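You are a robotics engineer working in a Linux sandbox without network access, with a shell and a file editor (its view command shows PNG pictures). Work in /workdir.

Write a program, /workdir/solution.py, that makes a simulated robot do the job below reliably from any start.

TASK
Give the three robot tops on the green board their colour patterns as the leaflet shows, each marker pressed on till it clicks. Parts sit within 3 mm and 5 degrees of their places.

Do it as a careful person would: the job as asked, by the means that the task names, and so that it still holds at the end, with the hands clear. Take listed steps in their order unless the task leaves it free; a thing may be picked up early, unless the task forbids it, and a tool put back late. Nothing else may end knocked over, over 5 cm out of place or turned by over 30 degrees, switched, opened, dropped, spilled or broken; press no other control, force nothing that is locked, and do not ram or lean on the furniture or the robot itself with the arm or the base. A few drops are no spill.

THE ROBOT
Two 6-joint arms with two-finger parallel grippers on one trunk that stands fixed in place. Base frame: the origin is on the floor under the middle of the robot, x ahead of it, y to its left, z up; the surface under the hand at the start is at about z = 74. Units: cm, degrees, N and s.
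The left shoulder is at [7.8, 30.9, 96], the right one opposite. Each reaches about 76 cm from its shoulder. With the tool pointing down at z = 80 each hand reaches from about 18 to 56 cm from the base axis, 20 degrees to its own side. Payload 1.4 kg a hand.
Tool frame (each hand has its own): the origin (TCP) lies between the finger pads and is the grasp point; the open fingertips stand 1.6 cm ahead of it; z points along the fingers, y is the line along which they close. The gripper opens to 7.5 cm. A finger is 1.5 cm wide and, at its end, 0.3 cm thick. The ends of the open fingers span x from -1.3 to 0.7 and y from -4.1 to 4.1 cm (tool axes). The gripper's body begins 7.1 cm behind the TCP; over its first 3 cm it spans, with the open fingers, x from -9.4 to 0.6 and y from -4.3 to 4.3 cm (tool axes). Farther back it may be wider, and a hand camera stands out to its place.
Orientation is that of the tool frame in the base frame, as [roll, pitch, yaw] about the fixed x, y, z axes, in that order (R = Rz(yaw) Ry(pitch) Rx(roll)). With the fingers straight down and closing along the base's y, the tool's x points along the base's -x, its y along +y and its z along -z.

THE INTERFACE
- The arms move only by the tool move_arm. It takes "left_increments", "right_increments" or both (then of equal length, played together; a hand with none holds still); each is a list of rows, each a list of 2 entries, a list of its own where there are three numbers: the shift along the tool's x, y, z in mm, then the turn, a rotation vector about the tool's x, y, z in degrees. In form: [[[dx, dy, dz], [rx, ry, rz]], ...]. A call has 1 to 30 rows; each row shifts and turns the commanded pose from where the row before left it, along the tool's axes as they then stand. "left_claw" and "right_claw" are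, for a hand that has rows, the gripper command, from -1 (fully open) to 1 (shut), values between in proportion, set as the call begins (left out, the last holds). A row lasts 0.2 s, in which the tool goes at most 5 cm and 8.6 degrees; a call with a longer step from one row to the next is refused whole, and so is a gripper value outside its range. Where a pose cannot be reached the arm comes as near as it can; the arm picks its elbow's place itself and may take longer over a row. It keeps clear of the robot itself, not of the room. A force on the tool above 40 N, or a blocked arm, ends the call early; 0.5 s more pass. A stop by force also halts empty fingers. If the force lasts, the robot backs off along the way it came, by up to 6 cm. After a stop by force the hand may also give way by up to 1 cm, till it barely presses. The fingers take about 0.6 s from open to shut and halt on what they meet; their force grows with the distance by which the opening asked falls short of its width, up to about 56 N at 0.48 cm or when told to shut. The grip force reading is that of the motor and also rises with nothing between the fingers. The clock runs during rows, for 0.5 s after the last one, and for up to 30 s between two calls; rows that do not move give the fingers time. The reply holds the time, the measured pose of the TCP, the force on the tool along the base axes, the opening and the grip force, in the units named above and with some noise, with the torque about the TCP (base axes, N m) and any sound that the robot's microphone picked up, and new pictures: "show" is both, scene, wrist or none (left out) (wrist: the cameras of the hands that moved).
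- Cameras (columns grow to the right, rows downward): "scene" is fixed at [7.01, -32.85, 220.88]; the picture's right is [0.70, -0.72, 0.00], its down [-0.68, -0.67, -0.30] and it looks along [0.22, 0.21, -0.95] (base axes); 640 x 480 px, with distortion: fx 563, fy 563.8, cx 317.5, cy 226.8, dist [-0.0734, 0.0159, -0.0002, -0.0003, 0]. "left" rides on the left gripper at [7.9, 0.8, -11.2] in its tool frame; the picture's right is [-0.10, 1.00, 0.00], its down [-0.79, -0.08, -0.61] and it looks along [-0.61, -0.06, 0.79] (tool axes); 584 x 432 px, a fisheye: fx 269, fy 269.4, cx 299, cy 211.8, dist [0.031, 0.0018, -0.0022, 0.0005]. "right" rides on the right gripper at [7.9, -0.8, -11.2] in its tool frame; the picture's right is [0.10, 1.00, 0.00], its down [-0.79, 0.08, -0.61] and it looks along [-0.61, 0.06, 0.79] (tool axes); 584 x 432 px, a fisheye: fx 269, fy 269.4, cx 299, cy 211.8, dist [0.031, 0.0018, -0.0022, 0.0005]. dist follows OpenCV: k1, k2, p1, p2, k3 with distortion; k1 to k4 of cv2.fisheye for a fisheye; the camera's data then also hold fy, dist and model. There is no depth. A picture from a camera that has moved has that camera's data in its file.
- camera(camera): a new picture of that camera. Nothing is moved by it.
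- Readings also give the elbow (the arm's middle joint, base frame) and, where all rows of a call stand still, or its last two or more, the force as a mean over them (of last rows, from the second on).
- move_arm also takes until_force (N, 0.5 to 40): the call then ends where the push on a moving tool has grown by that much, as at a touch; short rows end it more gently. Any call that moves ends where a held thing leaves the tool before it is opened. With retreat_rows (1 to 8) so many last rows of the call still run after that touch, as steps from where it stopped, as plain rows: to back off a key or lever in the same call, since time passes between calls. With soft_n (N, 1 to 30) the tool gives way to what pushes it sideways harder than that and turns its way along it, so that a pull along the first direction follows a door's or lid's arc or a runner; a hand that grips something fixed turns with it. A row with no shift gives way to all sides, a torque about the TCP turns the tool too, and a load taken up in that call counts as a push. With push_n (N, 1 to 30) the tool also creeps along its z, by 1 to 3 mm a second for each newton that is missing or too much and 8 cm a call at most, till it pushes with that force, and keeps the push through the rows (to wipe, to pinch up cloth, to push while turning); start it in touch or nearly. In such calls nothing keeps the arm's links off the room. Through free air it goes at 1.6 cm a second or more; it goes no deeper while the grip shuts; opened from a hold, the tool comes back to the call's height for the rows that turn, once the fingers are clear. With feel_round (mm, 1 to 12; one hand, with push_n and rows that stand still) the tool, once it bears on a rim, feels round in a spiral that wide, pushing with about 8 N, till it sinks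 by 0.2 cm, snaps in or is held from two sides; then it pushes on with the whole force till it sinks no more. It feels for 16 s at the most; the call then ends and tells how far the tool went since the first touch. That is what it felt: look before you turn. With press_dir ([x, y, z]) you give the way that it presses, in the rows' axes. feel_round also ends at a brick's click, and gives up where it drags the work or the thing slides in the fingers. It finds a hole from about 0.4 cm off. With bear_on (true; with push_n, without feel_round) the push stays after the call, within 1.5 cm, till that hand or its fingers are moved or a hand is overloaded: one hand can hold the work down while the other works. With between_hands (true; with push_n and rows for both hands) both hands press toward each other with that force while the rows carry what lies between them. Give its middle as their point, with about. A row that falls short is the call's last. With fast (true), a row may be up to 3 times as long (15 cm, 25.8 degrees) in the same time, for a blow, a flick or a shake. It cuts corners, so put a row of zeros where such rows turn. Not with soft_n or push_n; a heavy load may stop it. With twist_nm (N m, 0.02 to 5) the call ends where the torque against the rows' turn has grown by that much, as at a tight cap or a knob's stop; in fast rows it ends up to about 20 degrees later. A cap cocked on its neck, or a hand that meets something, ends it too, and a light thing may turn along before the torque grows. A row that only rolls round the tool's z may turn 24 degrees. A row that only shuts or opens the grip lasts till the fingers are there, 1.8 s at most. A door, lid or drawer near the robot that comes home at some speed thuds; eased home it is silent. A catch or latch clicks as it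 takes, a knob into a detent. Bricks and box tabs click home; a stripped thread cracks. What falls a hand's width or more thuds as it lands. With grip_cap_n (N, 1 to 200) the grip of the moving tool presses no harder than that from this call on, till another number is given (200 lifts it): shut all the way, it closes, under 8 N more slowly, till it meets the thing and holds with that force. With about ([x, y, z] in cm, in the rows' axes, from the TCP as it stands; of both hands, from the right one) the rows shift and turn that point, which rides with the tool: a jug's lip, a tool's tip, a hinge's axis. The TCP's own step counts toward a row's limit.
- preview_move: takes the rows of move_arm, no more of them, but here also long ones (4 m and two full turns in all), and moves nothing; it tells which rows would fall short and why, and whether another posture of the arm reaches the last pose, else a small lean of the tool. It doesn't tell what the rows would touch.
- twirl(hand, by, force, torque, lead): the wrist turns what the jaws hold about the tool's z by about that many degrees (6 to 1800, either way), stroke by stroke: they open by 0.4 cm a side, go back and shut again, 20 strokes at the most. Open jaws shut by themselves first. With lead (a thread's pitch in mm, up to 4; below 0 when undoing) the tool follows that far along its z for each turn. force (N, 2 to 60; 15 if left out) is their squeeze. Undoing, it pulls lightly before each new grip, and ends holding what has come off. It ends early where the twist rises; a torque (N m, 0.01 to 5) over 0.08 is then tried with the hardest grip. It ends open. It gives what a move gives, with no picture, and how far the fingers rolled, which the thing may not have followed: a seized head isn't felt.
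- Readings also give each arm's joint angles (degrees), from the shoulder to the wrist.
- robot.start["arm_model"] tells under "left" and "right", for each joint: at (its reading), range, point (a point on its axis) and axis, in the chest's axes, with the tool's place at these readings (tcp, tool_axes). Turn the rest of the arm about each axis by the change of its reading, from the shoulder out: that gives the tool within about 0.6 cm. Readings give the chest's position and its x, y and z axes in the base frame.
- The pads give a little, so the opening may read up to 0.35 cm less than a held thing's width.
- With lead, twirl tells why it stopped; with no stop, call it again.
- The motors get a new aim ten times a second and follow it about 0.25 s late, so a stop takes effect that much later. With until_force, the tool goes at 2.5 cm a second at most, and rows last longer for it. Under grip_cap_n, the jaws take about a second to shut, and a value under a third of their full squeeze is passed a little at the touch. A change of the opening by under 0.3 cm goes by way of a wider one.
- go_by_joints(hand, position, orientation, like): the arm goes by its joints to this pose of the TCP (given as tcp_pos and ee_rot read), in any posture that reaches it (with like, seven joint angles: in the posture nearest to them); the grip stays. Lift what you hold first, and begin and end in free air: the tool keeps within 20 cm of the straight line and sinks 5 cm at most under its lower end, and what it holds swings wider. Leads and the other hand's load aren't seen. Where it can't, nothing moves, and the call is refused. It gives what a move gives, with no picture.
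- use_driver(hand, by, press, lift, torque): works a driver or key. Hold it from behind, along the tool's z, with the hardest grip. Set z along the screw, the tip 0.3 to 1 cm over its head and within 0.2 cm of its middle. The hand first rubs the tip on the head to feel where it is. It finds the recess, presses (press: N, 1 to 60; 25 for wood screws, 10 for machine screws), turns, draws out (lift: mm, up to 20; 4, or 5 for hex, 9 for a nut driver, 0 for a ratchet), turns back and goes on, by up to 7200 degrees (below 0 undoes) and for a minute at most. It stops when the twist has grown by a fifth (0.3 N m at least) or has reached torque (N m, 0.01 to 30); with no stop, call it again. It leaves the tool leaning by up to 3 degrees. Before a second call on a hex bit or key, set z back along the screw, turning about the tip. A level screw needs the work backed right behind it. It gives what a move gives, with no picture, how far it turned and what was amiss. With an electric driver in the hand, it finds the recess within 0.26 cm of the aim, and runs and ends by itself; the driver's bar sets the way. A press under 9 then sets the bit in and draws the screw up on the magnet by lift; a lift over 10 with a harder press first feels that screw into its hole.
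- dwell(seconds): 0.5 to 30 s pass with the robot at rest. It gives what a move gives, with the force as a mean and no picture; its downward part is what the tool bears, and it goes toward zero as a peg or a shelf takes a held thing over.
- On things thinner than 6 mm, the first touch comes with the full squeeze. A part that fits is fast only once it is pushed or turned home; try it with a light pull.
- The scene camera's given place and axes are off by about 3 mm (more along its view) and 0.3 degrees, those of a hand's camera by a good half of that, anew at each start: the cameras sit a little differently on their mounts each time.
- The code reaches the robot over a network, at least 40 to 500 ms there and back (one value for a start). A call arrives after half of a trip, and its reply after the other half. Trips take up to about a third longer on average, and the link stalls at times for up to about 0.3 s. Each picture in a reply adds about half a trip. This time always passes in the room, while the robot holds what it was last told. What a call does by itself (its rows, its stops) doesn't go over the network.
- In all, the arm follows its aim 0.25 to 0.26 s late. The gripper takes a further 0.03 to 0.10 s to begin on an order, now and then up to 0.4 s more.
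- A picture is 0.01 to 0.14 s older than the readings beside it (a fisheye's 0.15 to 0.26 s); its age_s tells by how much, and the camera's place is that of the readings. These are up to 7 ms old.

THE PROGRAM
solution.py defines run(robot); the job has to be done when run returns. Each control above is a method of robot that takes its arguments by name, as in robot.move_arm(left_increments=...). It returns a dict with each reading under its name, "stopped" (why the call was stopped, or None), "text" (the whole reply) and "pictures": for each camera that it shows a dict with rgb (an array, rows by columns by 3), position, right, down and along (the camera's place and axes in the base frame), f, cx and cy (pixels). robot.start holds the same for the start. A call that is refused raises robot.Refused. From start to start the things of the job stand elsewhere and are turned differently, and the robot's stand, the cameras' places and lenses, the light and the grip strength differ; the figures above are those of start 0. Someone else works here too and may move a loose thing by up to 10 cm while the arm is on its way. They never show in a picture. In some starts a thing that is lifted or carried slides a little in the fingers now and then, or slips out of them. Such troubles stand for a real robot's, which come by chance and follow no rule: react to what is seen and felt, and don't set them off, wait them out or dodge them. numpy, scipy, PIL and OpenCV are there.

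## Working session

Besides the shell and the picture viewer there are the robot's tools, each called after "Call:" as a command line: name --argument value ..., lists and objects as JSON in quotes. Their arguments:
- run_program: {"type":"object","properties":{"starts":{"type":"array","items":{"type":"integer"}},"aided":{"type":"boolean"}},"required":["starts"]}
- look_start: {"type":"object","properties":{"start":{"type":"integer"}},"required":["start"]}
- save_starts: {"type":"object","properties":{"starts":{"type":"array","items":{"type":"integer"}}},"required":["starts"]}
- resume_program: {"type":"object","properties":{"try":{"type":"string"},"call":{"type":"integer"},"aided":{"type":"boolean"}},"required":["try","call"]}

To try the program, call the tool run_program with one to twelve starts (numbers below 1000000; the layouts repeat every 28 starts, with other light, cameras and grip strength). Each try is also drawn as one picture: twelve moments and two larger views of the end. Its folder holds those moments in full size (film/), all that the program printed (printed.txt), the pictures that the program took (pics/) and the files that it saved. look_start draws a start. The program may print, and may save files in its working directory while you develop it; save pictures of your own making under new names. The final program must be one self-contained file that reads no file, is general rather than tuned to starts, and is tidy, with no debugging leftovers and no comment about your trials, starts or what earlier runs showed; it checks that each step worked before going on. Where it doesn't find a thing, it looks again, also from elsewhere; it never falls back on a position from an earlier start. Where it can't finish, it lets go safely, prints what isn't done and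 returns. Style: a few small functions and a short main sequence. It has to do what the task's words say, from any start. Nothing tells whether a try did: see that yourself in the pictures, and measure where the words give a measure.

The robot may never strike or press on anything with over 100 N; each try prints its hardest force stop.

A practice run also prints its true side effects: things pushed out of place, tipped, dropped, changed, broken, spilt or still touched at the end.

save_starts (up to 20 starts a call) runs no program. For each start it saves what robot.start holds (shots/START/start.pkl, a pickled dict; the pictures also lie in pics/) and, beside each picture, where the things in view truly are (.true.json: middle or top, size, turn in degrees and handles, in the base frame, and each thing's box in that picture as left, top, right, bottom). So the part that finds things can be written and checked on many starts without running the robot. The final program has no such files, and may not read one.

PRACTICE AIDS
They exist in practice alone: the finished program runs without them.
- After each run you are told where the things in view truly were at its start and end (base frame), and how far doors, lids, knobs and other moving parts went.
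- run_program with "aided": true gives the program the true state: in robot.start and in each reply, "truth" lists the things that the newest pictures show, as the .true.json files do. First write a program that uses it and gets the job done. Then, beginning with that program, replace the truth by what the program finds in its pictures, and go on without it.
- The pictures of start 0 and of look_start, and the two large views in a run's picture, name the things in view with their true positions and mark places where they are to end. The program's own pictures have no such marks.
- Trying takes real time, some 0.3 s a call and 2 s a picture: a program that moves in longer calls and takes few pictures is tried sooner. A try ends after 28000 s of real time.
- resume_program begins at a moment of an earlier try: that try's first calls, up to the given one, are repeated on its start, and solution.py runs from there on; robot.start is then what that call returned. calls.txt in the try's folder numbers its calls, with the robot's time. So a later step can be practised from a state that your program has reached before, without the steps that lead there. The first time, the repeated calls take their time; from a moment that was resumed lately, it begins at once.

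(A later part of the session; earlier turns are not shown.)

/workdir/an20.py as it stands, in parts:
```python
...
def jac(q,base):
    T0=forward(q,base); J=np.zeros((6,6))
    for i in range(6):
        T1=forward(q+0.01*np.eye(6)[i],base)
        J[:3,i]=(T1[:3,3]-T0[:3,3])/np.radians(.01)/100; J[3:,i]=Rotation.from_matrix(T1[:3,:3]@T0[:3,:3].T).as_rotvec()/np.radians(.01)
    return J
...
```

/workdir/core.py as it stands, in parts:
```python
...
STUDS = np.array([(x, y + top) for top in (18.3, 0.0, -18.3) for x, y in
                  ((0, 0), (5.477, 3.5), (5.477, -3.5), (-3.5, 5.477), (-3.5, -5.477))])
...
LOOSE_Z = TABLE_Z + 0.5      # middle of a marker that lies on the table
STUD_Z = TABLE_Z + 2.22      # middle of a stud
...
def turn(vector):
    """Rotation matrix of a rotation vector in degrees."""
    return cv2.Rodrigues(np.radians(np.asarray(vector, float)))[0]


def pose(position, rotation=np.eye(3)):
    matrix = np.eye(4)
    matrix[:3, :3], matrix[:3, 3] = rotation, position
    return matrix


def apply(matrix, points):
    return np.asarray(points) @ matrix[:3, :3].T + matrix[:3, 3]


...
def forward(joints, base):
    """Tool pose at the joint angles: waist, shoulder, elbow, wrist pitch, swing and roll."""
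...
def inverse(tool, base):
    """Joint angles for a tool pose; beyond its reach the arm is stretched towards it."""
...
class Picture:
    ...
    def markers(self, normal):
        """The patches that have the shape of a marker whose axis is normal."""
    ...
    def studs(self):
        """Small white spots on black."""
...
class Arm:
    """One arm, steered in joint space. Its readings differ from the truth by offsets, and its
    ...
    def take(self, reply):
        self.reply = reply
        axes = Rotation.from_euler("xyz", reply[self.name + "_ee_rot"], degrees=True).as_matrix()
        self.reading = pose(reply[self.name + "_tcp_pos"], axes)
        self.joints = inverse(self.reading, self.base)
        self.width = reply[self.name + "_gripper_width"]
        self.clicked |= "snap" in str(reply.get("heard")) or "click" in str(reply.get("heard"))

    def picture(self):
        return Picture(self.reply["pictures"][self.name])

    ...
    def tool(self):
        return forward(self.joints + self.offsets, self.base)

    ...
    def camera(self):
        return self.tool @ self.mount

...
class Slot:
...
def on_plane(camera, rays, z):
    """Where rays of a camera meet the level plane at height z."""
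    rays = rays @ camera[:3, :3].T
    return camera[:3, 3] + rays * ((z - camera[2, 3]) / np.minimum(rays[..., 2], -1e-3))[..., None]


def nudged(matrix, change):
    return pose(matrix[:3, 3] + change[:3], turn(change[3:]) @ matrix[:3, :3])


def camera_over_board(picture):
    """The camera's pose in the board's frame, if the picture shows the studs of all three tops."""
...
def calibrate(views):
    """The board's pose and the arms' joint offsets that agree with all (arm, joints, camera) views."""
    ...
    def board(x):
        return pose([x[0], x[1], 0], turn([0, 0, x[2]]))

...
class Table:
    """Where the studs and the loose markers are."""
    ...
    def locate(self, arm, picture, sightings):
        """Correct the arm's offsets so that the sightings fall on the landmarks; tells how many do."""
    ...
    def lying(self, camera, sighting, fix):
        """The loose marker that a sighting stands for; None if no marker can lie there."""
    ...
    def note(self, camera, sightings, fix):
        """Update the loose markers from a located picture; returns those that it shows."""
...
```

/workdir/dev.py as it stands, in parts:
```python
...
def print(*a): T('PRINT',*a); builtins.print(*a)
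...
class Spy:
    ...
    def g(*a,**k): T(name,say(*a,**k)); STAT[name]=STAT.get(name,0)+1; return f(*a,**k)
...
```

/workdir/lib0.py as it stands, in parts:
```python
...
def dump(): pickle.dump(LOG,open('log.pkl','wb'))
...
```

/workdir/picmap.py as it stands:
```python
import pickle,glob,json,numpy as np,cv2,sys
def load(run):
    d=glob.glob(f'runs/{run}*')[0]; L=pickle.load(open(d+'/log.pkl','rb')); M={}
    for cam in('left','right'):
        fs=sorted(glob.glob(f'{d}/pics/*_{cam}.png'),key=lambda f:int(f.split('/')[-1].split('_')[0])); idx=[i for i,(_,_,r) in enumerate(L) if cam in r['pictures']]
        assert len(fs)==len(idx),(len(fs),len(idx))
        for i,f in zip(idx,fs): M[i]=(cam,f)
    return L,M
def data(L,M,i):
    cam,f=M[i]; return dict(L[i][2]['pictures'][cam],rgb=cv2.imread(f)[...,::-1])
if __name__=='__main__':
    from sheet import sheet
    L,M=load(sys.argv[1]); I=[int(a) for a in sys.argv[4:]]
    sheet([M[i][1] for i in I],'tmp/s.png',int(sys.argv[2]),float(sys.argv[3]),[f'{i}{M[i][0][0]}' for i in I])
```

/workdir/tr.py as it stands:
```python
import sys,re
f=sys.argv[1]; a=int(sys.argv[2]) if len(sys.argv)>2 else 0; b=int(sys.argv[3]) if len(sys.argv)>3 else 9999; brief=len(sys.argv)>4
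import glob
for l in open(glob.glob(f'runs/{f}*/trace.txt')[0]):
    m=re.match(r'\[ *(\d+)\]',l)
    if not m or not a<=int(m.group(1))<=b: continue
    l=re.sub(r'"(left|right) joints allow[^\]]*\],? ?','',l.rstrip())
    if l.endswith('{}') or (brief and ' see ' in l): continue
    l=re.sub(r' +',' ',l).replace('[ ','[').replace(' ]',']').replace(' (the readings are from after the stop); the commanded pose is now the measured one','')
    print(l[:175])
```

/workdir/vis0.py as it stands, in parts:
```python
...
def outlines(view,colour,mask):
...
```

View /workdir/tmp/s.png

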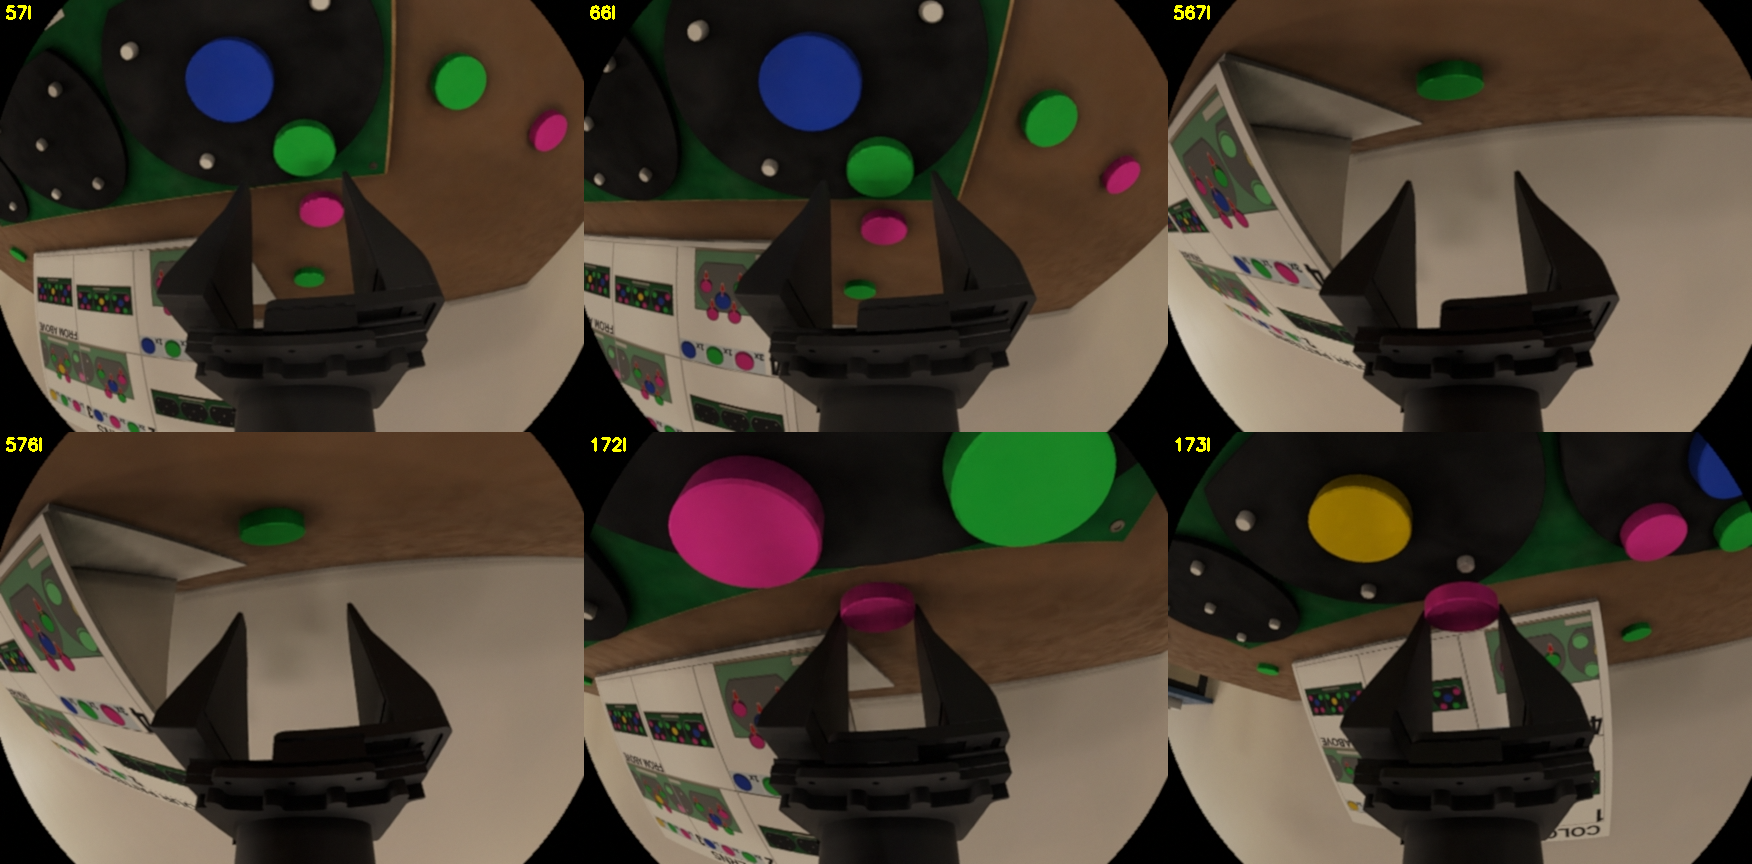

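```bash
cd /workdir && cat > replay.py <<'E'
import sys,numpy as np
from core import *
import picmap
np.set_printoptions(precision=2,suppress=True,linewidth=200)
class Fake:
    def __init__(s,run):
        s.L,s.M=picmap.load(run); s.i=0
        import glob,cv2
        d=glob.glob(f'runs/{run}*')[0]; r=dict(s.L[0][2]); r['pictures']={c:dict(p,rgb=cv2.imread(f'{d}/pics/000_{c}.png')[...,::-1]) for c,p in r['pictures'].items()}; s.start=r
    def at(s,i):
        r=dict(s.L[i][2])
        if i in s.M: r['pictures']={s.M[i][0]:picmap.data(s.L,s.M,i)}
        return r
def setup(run):
    R=Fake(run); arms={n:Arm(R,n) for n in('left','right')}; views=[]
    for i in sorted(R.M)[1:]:
        a=arms[R.M[i][0]]; a.take(R.at(i)); p=a.picture(); c=camera_over_board(p)
        if c is not None: views.append((a,a.joints,c,p))
        if sum(v[0].name=='right' for v in views)==2: break
    T=Table(calibrate([v[:3] for v in views]),list(arms.values()))
    for _,_,c,p in views: T.note(T.board@c,p.markers(c[2,:3]),15)
    return R,arms,T
if __name__=='__main__':
    R,arms,T=setup(sys.argv[1])
    for i in map(int,sys.argv[2:]):
        a=arms[R.M[i][0]]; a.take(R.at(i)); a.offsets=a.trusted; p=a.picture(); ms=p.markers(a.camera[2,:3]); print(i,'cam',a.camera[:3,3],'tool',a.tool[:3,3],{k:len(v) for k,v in p.outlines.items()})
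        for s in ms: print('  ',s.kind,apply(a.camera,s.ray*s.distance),s.error,on_plane(a.camera,s.ray,LOOSE_Z))
        print('  fix',T.locate(a,p,ms+p.studs()),a.tool[:3,3])
        for s in ms: print('  ',s.kind,apply(a.camera,s.ray*s.distance),T.lying(a.camera,s,1))
E
python replay.py 010_start2 567 576 57; python tr.py 010_start18 60 102 | cut -c1-220
```

```text
567 cam [62.09 28.87 79.69] tool [75.23 24.94 79.54] {'green': 1, 'pink': 4, 'blue': 1, 'yellow': 0}
   green [77.32 23.67 71.73] 0.35353900034975155 [72.03 25.48 74.5 ]
  fix 1 [75.79 25.91 81.15]
   green [78.12 24.69 73.41] None
576 cam [61.95 29.32 79.  ] tool [75.15 25.61 78.71] {'green': 1, 'pink': 4, 'blue': 1, 'yellow': 0}
   green [77.34 23.59 71.68] 0.35407170389473247 [71.41 25.8  74.5 ]
  fix 1 [75.73 26.63 80.32]
   green [78.14 24.66 73.35] None
57 cam [46.3  27.9  91.46] tool [56.18 26.6  82.04] {'green': 5, 'pink': 4, 'blue': 2, 'yellow': 0}
   green [79.06 24.69 74.42] 1.1901899475985505 [78.91 24.71 74.5 ]
   green [ 72.94 -40.77  71.26] 4.405323916532534 [ 68.66 -29.75  74.5 ]
   green [53.41 38.31 74.8 ] 0.451114597980358 [53.54 38.5  74.5 ]
   pink [65.25 27.49 74.71] 0.6185916902566732 [65.49 27.48 74.5 ]
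   pink [57.55 49.37 75.09] 0.7904075894182622 [57.96 50.14 74.5 ]
   blue [51.21 23.45 76.68] 0.2662288997893838 [51.93 22.79 74.5 ]
  fix 12 [55.75 27.21 81.54]
   green [78.47 25.1  73.53] Marker(colour='green', centre=array([77.46, 25.21, 74.08]), error=np.float64(0.7802035687485314), spurned=0)
   green [ 72.01 -40.37  71.31] Marker(colour='green', centre=array([ 69.42, -33.49,  73.28]), error=np.float64(2.7203144896197893), spurned=0)
   green [52.9  38.84 74.21] Marker(colour='green', centre=array([52.83, 38.73, 74.39]), error=np.float64(0.2790170120093632), spurned=0)
   pink [64.69 27.96 74.04] Marker(colour='pink', centre=array([64.39, 27.97, 74.31]), error=np.float64(0.39356464035195565), spurned=0)
   pink [57.09 49.88 74.28] Marker(colour='pink', centre=array([57.01, 49.72, 74.4 ]), error=np.float64(0.5248184473331384), spurned=0)
   blue [50.67 24.01 76.31] Marker(colour='blue', centre=array([50.67, 24.01, 76.31]), error=np.float64(0.2662288997893838), spurned=0)
[61] see l fix 12 shown 2 jump 0.11 w 3.85 held [0.28 -0.14 1.25] t 12.1 sc 0.984 off [0.02 0.03 0.17] F [-0.11, -0.05, 1.9] true [36.3, 24.8, 76.6] 0
[62] !! {'heard': 'snap'}
[62] see l fix 11 shown 1 jump 0.03 w 3.85 held [0.28 -0.13 1.26] t 12.1 sc 0.984 off [0.04 0.04 -0.05] F [0.61, 0.32, 4.92] true [36.3, 24.8, 76.4] 0
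[62] let_go
[65] see l fix 13 shown 2 jump 0.13 w 5.24
[65] pick left green [19.09 22.27 74.48] tilt -5 t=173.7
[66] !! {'left hand out of reach, approached as far as the arm can': "row 6 (row 6: the arm would meet the robot's body; short by 1.4 cm and 2.0 degrees)", }
[66] see l fix 10 shown 5 jump 1.35 w 5.76 m [19.09 22.27 74.48] e 0.32 UNSEEN off [2.57 -0.36 6.44] F None true [18.4, 22.4, 74.5] 0
[66] PRINT Trying again: a green marker is not where it was.
[66] search {'green': 1, 'pink': 0, 'blue': 0, 'yellow': 0}
[67] !! {'left hand out of reach, approached as far as the arm can': 'row 11 (row 11: joint 4 at its end (1 is at the shoulder); short by 0.9 cm and 1.0 degrees)', }
[68] see r fix 23 shown 11 jump 0.44 w 0.51
[69] pick left green [19.01 22.22 74.47] tilt -5 t=180.0
[70] !! {'left hand out of reach, approached as far as the arm can': "row 13 (row 13: the arm would meet the robot's body; short by 1.0 cm and 0.0 degrees)", }
[70] see l fix 11 shown 5 jump 1.18 w 5.76 m [19.01 22.22 74.47] e 0.32 UNSEEN off [-0.24 -0.42 8.91] F None true [18.4, 22.4, 74.5] 0
[70] PRINT Trying again: a green marker is not where it was.
[70] search {'green': 1, 'pink': 0, 'blue': 0, 'yellow': 0}
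[71] !! {'left hand out of reach, approached as far as the arm can': 'row 13 (row 13: joint 4 at its end (1 is at the shoulder); short by 2.7 cm and 4.0 degrees)', }
[72] see r fix 24 shown 11 jump 0.05 w 0.51
[73] pick left green [19.06 22.21 74.47] tilt -5 t=196.7
[74] !! {'left hand out of reach, approached as far as the arm can': 'row 2 (row 2: joint 4 at its end (1 is at the shoulder); short by 3.1 cm and 4.0 degrees)', }
[74] see l fix 17 shown 2 jump 0.93 w 5.76 m [19.06 22.21 74.47] e 0.30 UNSEEN off [10.25 14.68 27.28] F None true [18.4, 22.4, 74.5] 0
[74] PRINT Trying again: a green marker is not where it was.
[74] search {'green': 1, 'pink': 0, 'blue': 0, 'yellow': 0}
[75] !! {'left hand out of reach, approached as far as the arm can': 'row 1 (row 1: joint 4 at its end (1 is at the shoulder); short by 4.2 cm and 6.0 degrees)', }
[76] see r fix 25 shown 11 jump 0.12 w 0.51
[77] pick left green [19.11 22.2 74.47] tilt -5 t=208.6
[78] !! {'left hand out of reach, approached as far as the arm can': 'row 1 (row 1: joint 4 at its end (1 is at the shoulder); short by 1.0 cm and 2.0 degrees)', }
[78] see l fix 19 shown 4 jump 0.87 w 5.76 m [19.11 22.2 74.47] e 0.34 UNSEEN off [10.08 12.89 27.59] F None true [18.4, 22.4, 74.5] 0
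[78] PRINT Trying again: a green marker is not where it was.
[78] search {'green': 1, 'pink': 0, 'blue': 0, 'yellow': 0}
[79] !! {'left hand out of reach, approached as far as the arm can': 'row 1 (row 1: joint 4 at its end (1 is at the shoulder); short by 3.8 cm and 6.0 degrees)', }
[80] see r fix 24 shown 11 jump 0.21 w 0.51
[81] pick left green [19.1 22.23 74.47] tilt -15 t=219.7
[82] !! {'left hand out of reach, approached as far as the arm can': 'row 1 (row 1: joint 4 at its end (1 is at the shoulder); short by 3.1 cm and 4.0 degrees)', }
[82] see l fix 19 shown 4 jump 1.07 w 5.76 m [19.1 22.23 74.47] e 0.32 UNSEEN off [10.2 10.77 27.68] F None true [18.4, 22.4, 74.5] 0
[82] PRINT Trying again: a green marker is not where it was.
[82] search {'green': 1, 'pink': 0, 'blue': 0, 'yellow': 0}
[83] !! {'left hand out of reach, approached as far as the arm can': 'row 1 (row 1: joint 4 at its end (1 is at the shoulder); short by 4.3 cm and 4.0 degrees)', }
[84] see r fix 23 shown 11 jump 0.24 w 0.51
[85] pick left green [19.06 22.21 74.47] tilt -5 t=231.2
[86] !! {'left hand out of reach, approached as far as the arm can': 'row 1 (row 1: joint 4 at its end (1 is at the shoulder); short by 2.2 cm and 3.0 degrees)', }
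[86] see l fix 20 shown 5 jump 0.19 w 5.76 m [19.06 22.21 74.47] e 0.30 UNSEEN off [9.7 9.76 28.2] F None true [18.4, 22.4, 74.5] 0
[86] PRINT Trying again: a green marker is not where it was.
[86] search {'green': 1, 'pink': 0, 'blue': 0, 'yellow': 0}
[87] !! {'left hand out of reach, approached as far as the arm can': 'row 1 (row 1: joint 4 at its end (1 is at the shoulder); short by 4.5 cm and 3.0 degrees)', }
[88] see r fix 22 shown 11 jump 0.18 w 0.51
[89] pick left green [19.09 22.29 74.46] tilt -5 t=243.2
[90] !! {'left hand out of reach, approached as far as the arm can': 'row 1 (row 1: joint 4 at its end (1 is at the shoulder); short by 2.0 cm and 3.0 degrees)', }
[90] see l fix 20 shown 5 jump 0.26 w 5.76 m [19.09 22.29 74.46] e 0.35 UNSEEN off [9.07 7.99 28.57] F None true [18.4, 22.4, 74.5] 0
[90] PRINT Trying again: a green marker is not where it was.
[90] search {'green': 1, 'pink': 0, 'blue': 0, 'yellow': 0}
[91] !! {'left hand out of reach, approached as far as the arm can': 'row 1 (row 1: joint 4 at its end (1 is at the shoulder); short by 4.6 cm and 3.0 degrees)', }
[92] see r fix 23 shown 11 jump 0.12 w 0.51
[93] pick left green [19.1 22.24 74.47] tilt -15 t=254.0
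[94] !! {'left hand out of reach, approached as far as the arm can': 'row 1 (row 1: joint 4 at its end (1 is at the shoulder); short by 3.4 cm and 5.0 degrees)', }
[94] see l fix 21 shown 6 jump 0.61 w 5.76 m [19.1 22.24 74.47] e 0.34 UNSEEN off [8.84 6.58 28.73] F None true [18.4, 22.4, 74.5] 0
[94] PRINT Trying again: a green marker is not where it was.
[94] search {'green': 1, 'pink': 0, 'blue': 0, 'yellow': 0}
[95] !! {'left hand out of reach, approached as far as the arm can': 'row 1 (row 1: joint 4 at its end (1 is at the shoulder); short by 4.3 cm and 4.0 degrees)', }
[96] see r fix 23 shown 11 jump 0.13 w 0.51
[97] pick left green [19.11 22.27 74.47] tilt -5 t=265.3
[98] !! {'left hand out of reach, approached as far as the arm can': 'row 1 (row 1: joint 4 at its end (1 is at the shoulder); short by 1.2 cm and 2.0 degrees)', }
[98] see l fix 22 shown 7 jump 1.20 w 5.76 m [18.99 22.3 74.5] e 0.18 off [7.35 4.43 29.13] F None true [18.4, 22.4, 74.5] 0
[99] !! {'left hand out of reach, approached as far as the arm can': 'row 1 (row 1: joint 4 at its end (1 is at the shoulder); short by 4.4 cm and 5.0 degrees)', }
[101] see l fix 22 shown 9 jump 1.39 w 5.76 m [19.21 22.35 74.5] e 0.14 off [5.78 0.65 19.23] F [1.29, 0.33, 2.06] true [18.4, 22.4, 74.5] 0
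[102] !! {'left hand out of reach, approached as far as the arm can': 'row 3 (row 3: joint 4 at its end (1 is at the shoulder); short by 2.1 cm and 2.0 degrees)', }
```

```bash
cd /workdir && cat > an27.py <<'E'
# gather sightings for all pictures of a run (cached)
from replay import *
import pickle,os
run=sys.argv[1]
R,arms,T=setup(run); print('board',T.board[:3,3],np.degrees(np.arctan2(T.board[1,0],T.board[0,0])),[a.trusted for a in arms.values()])
out=[]
for i in sorted(R.M)[1:]:
    if run=='010_start2' and (255<i<440): continue
    a=arms[R.M[i][0]]; r=R.at(i); a.take(r); a.offsets=a.trusted; p=a.picture(); ms=p.markers(a.camera[2,:3])+p.studs()
    out.append(dict(i=i,arm=a.name,q=a.joints,cam=p.pose,S=[(s.kind,s.ray,s.distance,s.pixels) for s in ms],truth=r['truth'],w=a.width,F=r.get(a.name+'_mean force'),mount=a.mount,off=a.trusted))
pickle.dump((T.board,out),open(f'tmp/sight_{run}.pkl','wb'))
E
time python an27.py 010_start2 & (time python an27.py 010_start18); wait
```

```text
board [40.47  0.94  0.  ] 0.1465163317205059 [array([-0.53, -1.45,  1.67, -3.09,  0.66, -0.04]), array([ 0.3 , -1.23,  0.82, -1.72,  0.54, -0.18])]
board [50.5   5.68  0.  ] -0.16332580515605358 [array([-0.64, -2.2 ,  2.56, -4.29, -0.42,  0.64]), array([ 0.32, -1.13,  0.49, -1.96, -0.48, -0.07])]
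real	0m29.538s
user	0m26.277s
sys	0m0.976s

real	2m6.066s
user	1m55.589s
sys	0m5.189s
```

```bash
cd /workdir && cat > an28.py <<'E'
import pickle,sys
from core import *
from an20 import jac
np.set_printoptions(precision=2,suppress=True,linewidth=200)
LAY=pickle.load(open('tmp/layouts.pkl','rb'))
def cams(run):
    board,D=pickle.load(open(f'tmp/sight_{run}.pkl','rb')); (bx,by),ms=LAY[int(run.split('start')[1])]
    studs=np.c_[STUDS+[bx,by],np.full(15,STUD_Z)]; res=[]
    shift=pose([bx,by,0])@np.linalg.inv(board)
    for d in D:
        base=np.array([6,30 if d['arm']=='left' else -30,96.]); cam=shift@forward(d['q']+d['off'],base)@d['mount']
        tm=np.array([t['centre'] for t in d['truth'] if 'marker' in t['name']]).reshape(-1,3)
        if not d['S'] or not len(tm): continue
        for gate in (3,1.5,.6):
            P=[];Rr=[];Dd=[];W=[]
            for k,ray,dist,px in d['S']:
                pts=studs if k=='stud' else tm; loc=apply(np.linalg.inv(cam),pts); n=np.linalg.norm(loc,axis=1); g=np.linalg.norm(loc-ray*n[:,None],axis=1)+99*(np.abs(np.log(n/dist))>.3)
                if g.min()<gate: P.append(pts[g.argmin()]); Rr.append(ray); Dd.append(dist if k!='stud' else 0); W.append(.03 if k=='stud' else .06)
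            if len(P)<5: break
            P,Rr,Dd,W=map(np.array,(P,Rr,Dd,W)); c0=cam
            def f(x):
                loc=apply(np.linalg.inv(nudged(c0,x)),P); n=np.linalg.norm(loc,axis=1)
                return np.r_[((loc-Rr*n[:,None])/np.hypot(W,n*.0015)[:,None]).ravel(),np.where(Dd>0,np.log(n/np.maximum(Dd,1))/.02,0)]
            cam=nudged(c0,least_squares(f,np.zeros(6),loss='soft_l1').x)
        else:
            if len(P)>=7: res.append(dict(d,true=cam,base=base,n=len(P)))
    return res
if __name__=='__main__':
  for run in sys.argv[1:]:
    res=cams(run); pickle.dump(res,open(f'tmp/cams_{run}.pkl','wb'))
    for arm in('left','right'):
        V=[d for d in res if d['arm']==arm and (d['F'] is None or d['F'][2]<3.5)]
        for d in V: d['J']=jac(d['q'],d['base'])
        def grav(q,base):
            sh,el,wr=np.radians(q[1:4]); a1=np.sin(sh); a2=np.cos(sh+el-np.pi/2-.24); a3=np.cos(sh+el+wr-np.pi/2)
            return np.array([0,.55*a1+.45*a2+.15*a3,.45*a2+.15*a3,.15*a3,0,0])
        for model in('off','off+mount','off+mount+sag'):
            def err(x):
                E=[]
                for d in V:
                    q=d['q']+x[:6]+(grav(d['q'],d['base'])*np.r_[0,x[12:15],0,0] if 'sag' in model else 0)
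                    cam=forward(q,d['base'])@d['mount']@(pose(x[6:9],turn(x[9:12])) if 'mount' in model else np.eye(4))
                    E.append(np.r_[cam[:3,3]-d['true'][:3,3],Rotation.from_matrix(cam[:3,:3]@d['true'][:3,:3].T).as_rotvec(degrees=True)])
                return np.array(E)
            x=least_squares(lambda x:np.r_[(err(x)/[.2,.2,.2,.4,.4,.4]).ravel(),x[:6]/5,x[6:12]/.25,x[12:]/5],np.zeros(15),loss='soft_l1',max_nfev=8).x
            print(run,arm,len(V),model,x[:6],x[6:12],x[12:],'rms',err(x).std(0))
E
python an28.py 010_start2 010_start18
```

```text
010_start2 left 125 off [ 0.24 -3.87  6.34 -6.23 -0.96  1.31] [0. 0. 0. 0. 0. 0.] [0. 0. 0.] rms [0.49 0.49 0.31 0.22 0.28 0.23]
010_start2 left 125 off+mount [ 0.54 -0.31  0.31 -3.44 -1.02  1.4 ] [-0.28 -0.96 -1.42 -0.55 -0.09  0.19] [0. 0. 0.] rms [0.15 0.44 0.27 0.24 0.28 0.23]
010_start2 left 125 off+mount+sag [ 0.54 -0.3  -0.57 -3.7  -1.02  1.55] [-0.32 -0.94 -1.3  -0.61  0.    0.06] [-0.35  2.91  9.34] rms [0.14 0.43 0.23 0.27 0.27 0.23]
010_start2 right 123 off [ 0.62 -2.8   3.76 -3.56 -0.5   0.44] [0. 0. 0. 0. 0. 0.] [0. 0. 0.] rms [0.36 0.32 0.39 0.23 0.49 0.21]
010_start2 right 123 off+mount [ 0.46 -0.46  0.54 -2.36 -1.04  0.49] [ 0.21 -0.33 -0.95 -0.54  0.54  0.16] [0. 0. 0.] rms [0.26 0.23 0.24 0.22 0.48 0.21]
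010_start2 right 123 off+mount+sag [ 0.48 -1.96  0.89 -2.43 -1.04  0.52] [ 0.2  -0.3  -0.76 -0.62  0.54  0.16] [1.32 0.18 5.63] rms [0.23 0.23 0.21 0.21 0.45 0.21]
010_start18 left 46 off [ 1.59 -2.    3.19 -3.36 -0.28  2.07] [0. 0. 0. 0. 0. 0.] [0. 0. 0.] rms [0.91 0.67 1.02 0.8  1.31 1.03]
010_start18 left 46 off+mount [ 0.76  1.69  2.12 -5.62 -0.46  1.5 ] [ 0.36  0.76 -1.99 -0.66  0.51  0.16] [0. 0. 0.] rms [0.65 0.84 0.79 0.73 1.27 1.03]
010_start18 left 46 off+mount+sag [-0.29  5.83 -2.72 -5.41  0.39  0.25] [ 0.98  0.3  -2.67 -0.61 -0.19 -0.16] [-4.23  7.82 -2.07] rms [0.66 0.89 0.74 0.82 0.86 1.01]
010_start18 right 16 off [ 4.68  0.8  -2.01 -0.63 -0.63  5.47] [0. 0. 0. 0. 0. 0.] [0. 0. 0.] rms [0.69 0.92 0.24 0.85 0.88 1.16]
010_start18 right 16 off+mount [ 2.83  1.51 -2.18 -1.22 -0.44  3.65] [ 0.96 -0.33 -0.7  -0.09 -0.21 -0.22] [0. 0. 0.] rms [0.59 0.89 0.24 0.69 0.75 1.19]
010_start18 right 16 off+mount+sag [ 2.88  4.13 -4.69 -0.98 -0.62  3.69] [ 0.87 -0.56 -0.82  0.11 -0.12 -0.14] [-3.49  3.72  2.24] rms [0.55 0.87 0.22 0.72 0.76 1.19]
```

```bash
cd /workdir && cat > an29.py <<'E'
import pickle,sys
from core import *
np.set_printoptions(precision=2,suppress=True,linewidth=200)
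for run in sys.argv[1:]:
    res=pickle.load(open(f'tmp/cams_{run}.pkl','rb'))
    for arm in('left','right'):
        last=None
        for d in res:
            if d['arm']!=arm or (last is not None and np.abs(d['q']-last).max()<8): continue
            last=d['q']; Rd=forward(d['q'],d['base']); Tt=d['true']@np.linalg.inv(d['mount']); E=np.linalg.inv(Rd)@Tt
            print(arm[0],d['i'],d['n'],d['q'].round(),'dq',inverse(Tt,d['base'])-d['q'],'world',(Tt-Rd)[:3,3],'tool',E[:3,3],Rotation.from_matrix(E[:3,:3]).as_rotvec(degrees=True))
E
python an29.py 010_start2 | sed 's/  */ /g;s/\[ /[/g;s/\. / /g'
```

```text
l 2 27 [-39 23 72 75 95 -27.] dq [-1.69 -4.4 6.14 -5.63 -0.07 -0.55] world [-0.85 -0.81 0.04] tool [0.64 -0.97 -0.17] [2.2 -3.38 0.75]
l 3 25 [-24 12 94 59 89 4.] dq [-1.27 -4.83 5.47 -5.04 0.09 -0.18] world [-0.63 -0.54 0.32] tool [0.2 -0.77 -0.39] [0 -4.39 1.11]
l 8 16 [-7 18 130 24 90 0.] dq [0.78 -3.9 4.06 -4.2 -1.32 1.64] world [-0.04 0.11 0.42] tool [-0 0.11 -0.42] [1.12 -4.07 0.91]
l 10 10 [-8 24 133 16 91 -1.] dq [0.83 -3.55 4.06 -4.42 -1.43 1.78] world [-0.01 0.1 0.44] tool [-0.03 0.11 -0.44] [1.32 -3.9 0.92]
l 14 15 [-8 48 79 46 91 -1.] dq [0.27 -4.36 7.03 -6.59 -1.11 1.34] world [-0.22 0.01 0.32] tool [0.18 -0.01 -0.34] [1.07 -3.92 1.04]
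l 30 7 [34 34 104 34 92 -2.] dq [1.83 -5 6.17 -6.15 -1.09 2.61] world [-0.71 0.79 0.79] tool [0.01 1.07 -0.77] [0.82 -4.94 0.7 ]
l 36 13 [-3 62 51 60 90 -1.] dq [0.42 -6.69 11.8 -9.24 -1.17 1.71] world [-0.31 0.17 0.38] tool [0.27 0.16 -0.41] [1.08 -4.14 1.3 ]
l 64 19 [-34 13 96 81 90 -21.] dq [-0.86 -3.74 4.28 -4.9 -0.73 -0.06] world [-0.31 -0.51 -0.42] tool [0.12 -0.59 0.42] [2.16 -3.82 0.86]
l 65 13 [-2 59 54 61 93 -10.] dq [0.61 -6.93 11.97 -9.27 -1.12 1.5 ] world [-0.48 0.31 0.4 ] tool [0.37 0.39 -0.44] [1.72 -3.97 0.74]
l 71 9 [14 35 101 36 91 -1.] dq [1.32 -3.94 5.17 -5.29 -1.33 2.37] world [-0.25 0.63 0.54] tool [-0.01 0.67 -0.54] [1.07 -4.07 1.07]
l 76 11 [13 36 102 34 89 8.] dq [1.41 -3.92 5.25 -5.48 -1.42 2.37] world [-0.2 0.66 0.52] tool [0.07 0.68 -0.52] [0.49 -4.31 1.07]
l 80 12 [-4 61 53 57 91 -1.] dq [0.35 -6.57 11.59 -9.18 -1.19 1.63] world [-0.31 0.1 0.42] tool [0.25 0.09 -0.46] [1.15 -4.15 1.27]
l 108 14 [-11 55 64 44 90 -1.] dq [0.13 -5.73 9.69 -8.17 -0.93 1.34] world [-0.37 0.02 0.67] tool [0.16 -0.04 -0.75] [0.91 -4.2 1.21]
l 116 9 [19 23 122 28 92 -2.] dq [1.5 -4.64 4.45 -3.79 -1.17 2.38] world [-0.45 0.5 0.79] tool [0.13 0.65 -0.8 ] [0.99 -3.94 0.83]
l 121 7 [18 29 125 19 92 -2.] dq [1.6 -4.55 5.33 -5.23 -1 2.44] world [-0.48 0.59 0.66] tool [0.17 0.73 -0.66] [0.81 -4.41 0.76]
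l 122 13 [-2 41 91 42 89 8.] dq [0.72 -4.41 6.21 -5.87 -1.03 1.7 ] world [-0.22 0.33 0.49] tool [0.22 0.29 -0.52] [0.31 -4.18 1.08]
l 136 14 [-16 42 86 44 95 -20.] dq [-0.01 -4.12 6.09 -5.73 -1.09 1.26] world [-0.3 -0.15 0.45] tool [0.24 -0.11 -0.5 ] [2.28 -3.17 0.96]
l 153 11 [-32 20 127 25 91 -1.] dq [-0.44 -3.32 3.77 -4.34 -0.5 0.51] world [-0.12 -0.31 0.31] tool [-0.1 -0.32 -0.31] [0.64 -3.89 0.89]
l 155 8 [-32 25 131 16 91 -2.] dq [-0.52 -3.23 4 -4.97 -0.61 0.71] world [-0.06 -0.4 0.37] tool [-0.19 -0.38 -0.35] [0.8 -4.19 1.19]
l 157 16 [-28 61 51 58 91 -1.] dq [-0.48 -5.82 10.51 -8.61 -0.63 0.57] world [-0.38 -0.42 0.28] tool [0.11 -0.55 -0.31] [0.8 -3.92 0.99]
l 173 13 [-24 53 71 30 96 -10.] dq [-0.23 -4.74 8.09 -7.07 -0.77 1.31] world [-0.54 -0.13 0.8 ] tool [0.08 -0.23 -0.94] [1.48 -3.53 1.15]
l 174 13 [-34 24 121 15 90 -1.] dq [-0.75 -3.23 4.14 -4.59 0.04 0.2 ] world [-0.33 -0.31 0.59] tool [-0.09 -0.44 -0.59] [0.31 -3.69 0.87]
l 179 16 [-34 26 120 19 94 -11.] dq [-0.38 -3.22 4.06 -4.58 -0.65 0.68] world [-0.23 -0.28 0.51] tool [-0.04 -0.34 -0.53] [1.44 -3.55 0.78]
l 184 13 [-23 63 50 50 94 -11.] dq [-0.11 -6.23 11.26 -8.83 -0.69 1.25] world [-0.35 -0.07 0.55] tool [0.15 -0.13 -0.63] [1.4 -3.61 1.1 ]
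l 246 10 [-47 48 80 44 91 0.] dq [-0.96 -3.32 6.06 -6.9 -0.27 0.16] world [-0.45 -0.69 0.02] tool [-0.2 -0.8 -0.01] [0.42 -4.18 1.02]
l 254 18 [-23 49 75 48 91 -1.] dq [-0.12 -4.22 6.65 -6.2 -0.57 0.75] world [-0.19 -0.13 0.41] tool [0.06 -0.19 -0.43] [0.61 -3.77 0.8 ]
l 440 7 [-33 34 112 28 86 19.] dq [-0.54 -2.88 4.05 -5.17 -0.12 -0.01] world [0 -0.43 0.3 ] tool [-0.38 -0.27 -0.24] [-1.07 -3.81 0.79]
l 445 8 [-35 35 103 42 88 17.] dq [-0.64 -3.1 4.45 -5.39 -0.55 -0.02] world [-0.16 -0.55 0.07] tool [-0.34 -0.47 -0.05] [-0.63 -4.01 0.75]
l 453 18 [-24 55 65 60 91 -1.] dq [-0.1 -4.59 7.71 -7.1 -0.88 0.92] world [-0.13 -0.23 0.13] tool [0.03 -0.26 -0.13] [0.92 -3.97 0.98]
l 574 10 [-28 15 88 86 89 -28.] dq [-0.82 -3.99 4.52 -5.08 -0.71 -0.16] world [-0.25 -0.54 -0.31] tool [0.2 -0.56 0.32] [2.66 -3.71 0.79]
l 575 17 [-31 28 77 59 98 -18.] dq [-0.64 -4.25 5.87 -5.36 -0.63 0.57] world [-0.49 -0.41 0.34] tool [0.28 -0.49 -0.46] [1.94 -3.35 0.7 ]
l 583 9 [-35 20 81 87 90 -16.] dq [-1.09 -3.59 4.48 -5.27 -0.59 -0.19] world [-0.25 -0.72 -0.37] tool [-0.05 -0.78 0.34] [1.66 -4.06 0.94]
l 599 12 [-33 19 90 81 89 -27.] dq [-1.37 -3.4 3.75 -4.37 -0.41 -0.71] world [-0.38 -0.75 -0.16] tool [0.29 -0.79 0.16] [2.07 -3.41 0.75]
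l 600 17 [-27 28 77 64 95 -16.] dq [-0.57 -4.31 5.78 -5.36 -0.68 0.57] world [-0.4 -0.42 0.3 ] tool [0.24 -0.47 -0.38] [1.81 -3.56 0.79]
l 608 12 [-37 25 76 85 90 -30.] dq [-1.07 -3.82 5.02 -5.5 -0.51 -0.24] world [-0.35 -0.69 -0.22] tool [0.24 -0.75 0.2 ] [2.52 -3.51 0.83]
l 617 17 [-26 17 93 57 98 -21.] dq [-0.73 -3.87 4.42 -4.25 -0.61 0.44] world [-0.43 -0.46 0.36] tool [0.29 -0.48 -0.47] [2.1 -3.23 0.66]
l 625 9 [-32 18 91 83 86 -32.] dq [-1.3 -3.93 4.75 -5.61 -0.58 -0.67] world [-0.36 -0.73 -0.48] tool [0.26 -0.76 0.5 ] [2.83 -3.77 0.93]
l 626 17 [-26 30 75 64 96 -16.] dq [-0.48 -4.43 6.1 -5.55 -0.71 0.53] world [-0.39 -0.38 0.3 ] tool [0.26 -0.42 -0.38] [1.86 -3.53 0.62]
r 5 24 [39 23 71 75 84 27.] dq [1.34 -2.4 2.57 -2.82 -0.64 0.71] world [-0.38 0.66 0.39] tool [0.14 0.73 -0.44] [-0.95 -2.63 -0.33]
r 6 25 [23 12 94 59 92 -4.] dq [1.2 -2.59 2.18 -2.19 -0.62 0.68] world [-0.31 0.52 0.53] tool [-0.11 0.61 -0.51] [0.45 -2.55 -0.52]
r 59 22 [27 21 82 87 93 17.] dq [1.15 -1.81 1.51 -2.92 -0.4 0.74] world [0.19 0.68 -0.03] tool [-0.31 0.63 -0.03] [-0.39 -3.19 -0.54]
r 60 22 [21 25 85 57 87 11.] dq [0.96 -2.9 2.94 -2.74 -0.23 0.4 ] world [-0.3 0.55 0.6 ] tool [0.06 0.59 -0.63] [-0.56 -2.69 -0.37]
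r 61 11 [-4 22 82 56 90 -0.] dq [0.05 -3.83 4.74 -3.84 0.09 -0.38] world [-0.43 0.06 0.45] tool [0.25 0.03 -0.57] [-0.09 -2.93 -0.43]
r 62 19 [-17 4 96 79 91 -7.] dq [-0.17 -1.39 0.63 -1.75 0.44 -0.77] world [0.38 -0.12 0.21] tool [-0.4 -0.05 -0.21] [-0.1 -2.55 -0.64]
r 199 10 [-3 6 150 7 111 -44.] dq [0.04 -4.11 2.41 -0.98 -0.21 -0.17] world [-0.18 -0.04 0.81] tool [-0.22 0.14 -0.78] [1.86 -1.66 -1.18]
r 202 7 [-3 15 151 -4 112 -43.] dq [-0.12 -4.14 2.76 -1.11 -0.21 -0.5 ] world [-0.26 -0.13 0.93] tool [-0.19 0.13 -0.94] [1.81 -1.54 -1.31]
r 208 13 [22 15 135 7 90 1.] dq [0.92 -3.08 2.07 -1.75 -0.61 0.4 ] world [-0.05 0.37 0.92] tool [-0.43 0.36 -0.82] [0.2 -2.77 -0.42]
r 209 16 [42 18 91 75 91 31.] dq [1.18 -1.65 1.19 -2.73 -0.66 1.08] world [0.11 0.78 0.12] tool [-0.25 0.74 -0.16] [-1.04 -3.08 -0.14]
r 210 11 [0 3 153 -0 103 -21.] dq [0.54 -4.03 1.87 -0.32 -0.23 0.01] world [-0.11 0.17 0.91] tool [-0.38 0.24 -0.82] [0.84 -2.16 -1.02]
r 212 8 [0 13 155 -12 102 -21.] dq [0.75 -3.78 2.63 -1.75 -0.29 0.31] world [-0.1 0.26 0.89] tool [-0.4 0.3 -0.78] [0.94 -2.53 -0.94]
r 216 11 [34 67 46 41 85 9.] dq [1.06 -5.4 9.86 -7.58 -1.2 0.49] world [-0.6 0.51 0.73] tool [-0.03 0.7 -0.81] [0.18 -3.27 -0.13]
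r 231 12 [34 70 36 51 85 10.] dq [0.8 -7.16 13.57 -9.53 -1.26 0.52] world [-0.51 0.22 0.56] tool [0.13 0.39 -0.67] [0.34 -3.29 0.12]
r 240 9 [44 32 109 17 90 1.] dq [1.07 -2.15 2.1 -2.11 -0.63 0.72] world [-0.39 0.5 0.72] tool [-0.31 0.64 -0.65] [0.17 -2.17 -0.26]
r 469 9 [37 64 47 59 90 1.] dq [0.84 -3.6 5.88 -4.74 -0.32 0.59] world [-0.33 0.62 0.47] tool [-0.18 0.7 -0.44] [0.11 -2.45 -0.25]
r 499 14 [32 34 105 33 86 20.] dq [0.99 -2.08 2.08 -2.54 -0.37 0.46] world [-0.07 0.63 0.51] tool [-0.15 0.62 -0.5 ] [-0.7 -2.5 -0.35]
r 505 13 [21 54 67 51 90 1.] dq [0.65 -3.51 5.2 -4.31 -0.5 0.67] world [-0.26 0.36 0.55] tool [0.04 0.43 -0.55] [0.35 -2.62 0.02]
r 534 7 [49 22 126 16 91 -0.] dq [1.02 -2.38 1.32 -1.14 -0.21 0.73] world [-0.3 0.54 0.85] tool [-0.45 0.59 -0.74] [-0.12 -2.19 -0.26]
r 540 13 [23 61 52 50 90 1.] dq [0.43 -4.39 7.19 -5.5 -0.53 0.49] world [-0.23 0.2 0.68] tool [-0.06 0.28 -0.69] [0.33 -2.71 0.11]
r 552 11 [16 66 41 62 90 1.] dq [0.38 -5.28 8.96 -6.48 -0.48 0.31] world [-0.09 0.21 0.6 ] tool [-0.08 0.23 -0.59] [0.36 -2.8 -0.06]
r 562 10 [16 71 31 69 90 1.] dq [0.33 -7.41 13.03 -8.59 -0.65 0.12] world [-0.12 0.09 0.69] tool [-0.02 0.12 -0.69] [0.55 -2.98 -0.19]
r 569 7 [40 20 83 86 93 22.] dq [2.32 -2.91 3.51 -4.67 -1.14 2.12] world [-0.39 0.96 -0.39] tool [0 1.04 0.38] [-0.24 -4.23 -0.32]
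r 570 15 [30 22 88 59 83 26.] dq [1.37 -3.02 3.19 -3.21 -0.77 0.74] world [-0.36 0.64 0.5 ] tool [0.2 0.65 -0.57] [-0.98 -3.06 -0.22]
r 571 11 [-10 16 91 51 95 -10.] dq [-0.04 -4.69 4.91 -3.78 -0.03 -0.06] world [-0.62 0.07 0.77] tool [0.29 0.09 -0.94] [0.63 -3.49 -0.31]
r 572 11 [-34 8 89 84 90 -18.] dq [-1.57 -3.39 1.57 -1.43 0.44 -1.59] world [-0.63 -0.42 0.73] tool [0.5 -0.57 -0.73] [0.62 -3.23 -0.06]
r 578 9 [34 6 98 80 91 24.] dq [1.43 -2.75 2.67 -3.33 -0.75 1.22] world [-0.15 0.47 -0.19] tool [0.05 0.5 0.18] [-0.67 -3.45 -0.23]
r 579 16 [32 27 81 62 83 28.] dq [1.51 -2.96 3.42 -3.4 -1 0.87] world [-0.4 0.69 0.43] tool [0.27 0.7 -0.51] [-0.87 -3.06 -0.22]
r 580 9 [-6 11 95 51 90 1.] dq [0.04 -5.94 5.66 -3.7 -0.42 0.2 ] world [-1.06 0.04 0.94] tool [0.61 -0.1 -1.28] [0.32 -3.99 0.2 ]
r 581 12 [-25 5 95 84 90 -9.] dq [-0.95 -3.67 2.38 -2.31 0.46 -1.09] world [-0.36 -0.2 0.32] tool [0.31 -0.29 -0.3 ] [0.08 -3.63 -0.14]
r 586 9 [32 22 83 87 92 12.] dq [0.7 -2.26 2.54 -3.79 -0.12 0.31] world [0.17 0.51 -0.27] tool [-0.38 0.42 0.19] [-0.51 -3.46 -0.48]
r 587 16 [28 26 79 65 88 8.] dq [1.37 -3.07 3.36 -3.24 -0.73 0.92] world [-0.4 0.68 0.49] tool [0.06 0.77 -0.51] [-0.01 -3.03 -0.32]
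r 588 10 [-15 16 87 57 93 -8.] dq [-0.5 -4.15 4.26 -3.44 0.37 -0.48] world [-0.51 -0.13 0.71] tool [0.2 -0.19 -0.84] [0.3 -3.35 -0.23]
r 589 11 [-25 16 87 82 89 -24.] dq [-0.8 -3.56 2.15 -1.89 0.28 -0.87] world [-0.38 -0.23 0.7 ] tool [0.44 -0.23 -0.67] [1.07 -3.12 0.01]
r 594 9 [39 21 84 82 91 34.] dq [1.74 -2.46 2.71 -3.88 -1.03 1.57] world [-0.15 0.82 -0.14] tool [0.07 0.83 0.11] [-1.09 -3.63 -0.22]
r 595 16 [22 19 90 56 86 16.] dq [1.32 -3.34 3.63 -3.4 -0.87 0.9 ] world [-0.39 0.58 0.49] tool [0.2 0.61 -0.56] [-0.45 -3.21 -0.1 ]
r 596 10 [-5 9 100 49 87 6.] dq [0.12 -4.25 4.06 -3.34 0.03 -0.21] world [-0.47 0.11 0.68] tool [0.18 0.01 -0.81] [-0.42 -3.5 -0.16]
r 597 10 [-29 4 100 78 90 -30.] dq [-1.19 -4.68 2.5 -1.43 0.29 -1.07] world [-0.82 -0.1 0.77] tool [0.85 -0.07 -0.73] [1.55 -3.27 0.13]
r 603 9 [37 28 77 85 94 33.] dq [1.54 -2.22 2.54 -3.94 -0.9 1.36] world [-0.02 0.86 -0.18] tool [-0.06 0.86 0.13] [-1 -3.56 -0.38]
r 604 16 [29 27 72 68 83 27.] dq [1.49 -3.27 3.92 -3.58 -1 0.9 ] world [-0.46 0.7 0.5 ] tool [0.3 0.71 -0.6 ] [-0.9 -3.04 -0.13]
r 605 9 [-13 17 93 43 97 -12.] dq [-0.65 -5.92 5.71 -3.51 -0.05 -0.37] world [-1.2 -0.24 1.27] tool [0.48 -0.21 -1.68] [1.18 -3.6 -0.24]
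r 606 11 [-30 5 96 77 91 -18.] dq [-1.42 -3.82 2.36 -1.84 0.61 -1.53] world [-0.62 -0.3 0.57] tool [0.53 -0.41 -0.59] [0.58 -3.32 -0.19]
r 611 9 [35 14 92 84 92 23.] dq [0.97 -2.41 2.31 -3.5 -0.29 0.78] world [0.05 0.54 -0.18] tool [-0.19 0.52 0.13] [-1.01 -3.45 -0.3 ]
r 612 15 [27 30 75 62 87 12.] dq [1.5 -3.81 4.47 -3.74 -1.13 1.08] world [-0.59 0.65 0.65] tool [0.23 0.78 -0.74] [0.04 -3.25 -0.17]
r 613 11 [-9 10 102 44 94 -7.] dq [0.06 -4.33 4.11 -3.22 -0.06 -0.11] world [-0.55 0.1 0.77] tool [0.17 0.09 -0.93] [0.46 -3.4 -0.38]
r 614 12 [-22 4 96 81 90 -23.] dq [-0.8 -4.63 2.84 -1.87 0.36 -0.83] world [-0.71 -0.01 0.58] tool [0.73 0.01 -0.56] [1.14 -3.5 -0.04]
r 620 9 [38 19 90 81 93 25.] dq [1.5 -2.83 3.38 -4.5 -0.9 1.24] world [-0.12 0.62 -0.39] tool [-0.09 0.64 0.36] [-0.7 -3.98 -0.41]
r 621 16 [29 24 83 62 89 8.] dq [1.6 -3.33 3.61 -3.36 -1.13 1.12] world [-0.51 0.67 0.52] tool [0.12 0.81 -0.55] [0.31 -3.2 -0.35]
r 622 12 [-5 9 102 43 94 -8.] dq [0.05 -5.32 5.04 -3.4 -0.2 0.02] world [-0.93 0.06 0.88] tool [0.43 0.12 -1.2 ] [0.66 -3.61 -0.29]
r 623 11 [-27 6 92 80 91 -8.] dq [-1.13 -3.41 1.78 -1.53 0.5 -1.19] world [-0.49 -0.26 0.66] tool [0.35 -0.4 -0.68] [0.08 -3.2 -0.1 ]
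r 628 8 [-2 30 112 29 90 1.] dq [0.04 -3.22 3.66 -3.6 0.11 -0.04] world [-0.08 0.06 0.55] tool [-0 0.05 -0.55] [-0.16 -3.16 -0.08]
r 634 13 [17 42 88 41 90 1.] dq [0.65 -3.06 3.5 -3.1 -0.43 0.3 ] world [-0.13 0.34 0.73] tool [-0.08 0.36 -0.73] [0.27 -2.68 -0.32]
```

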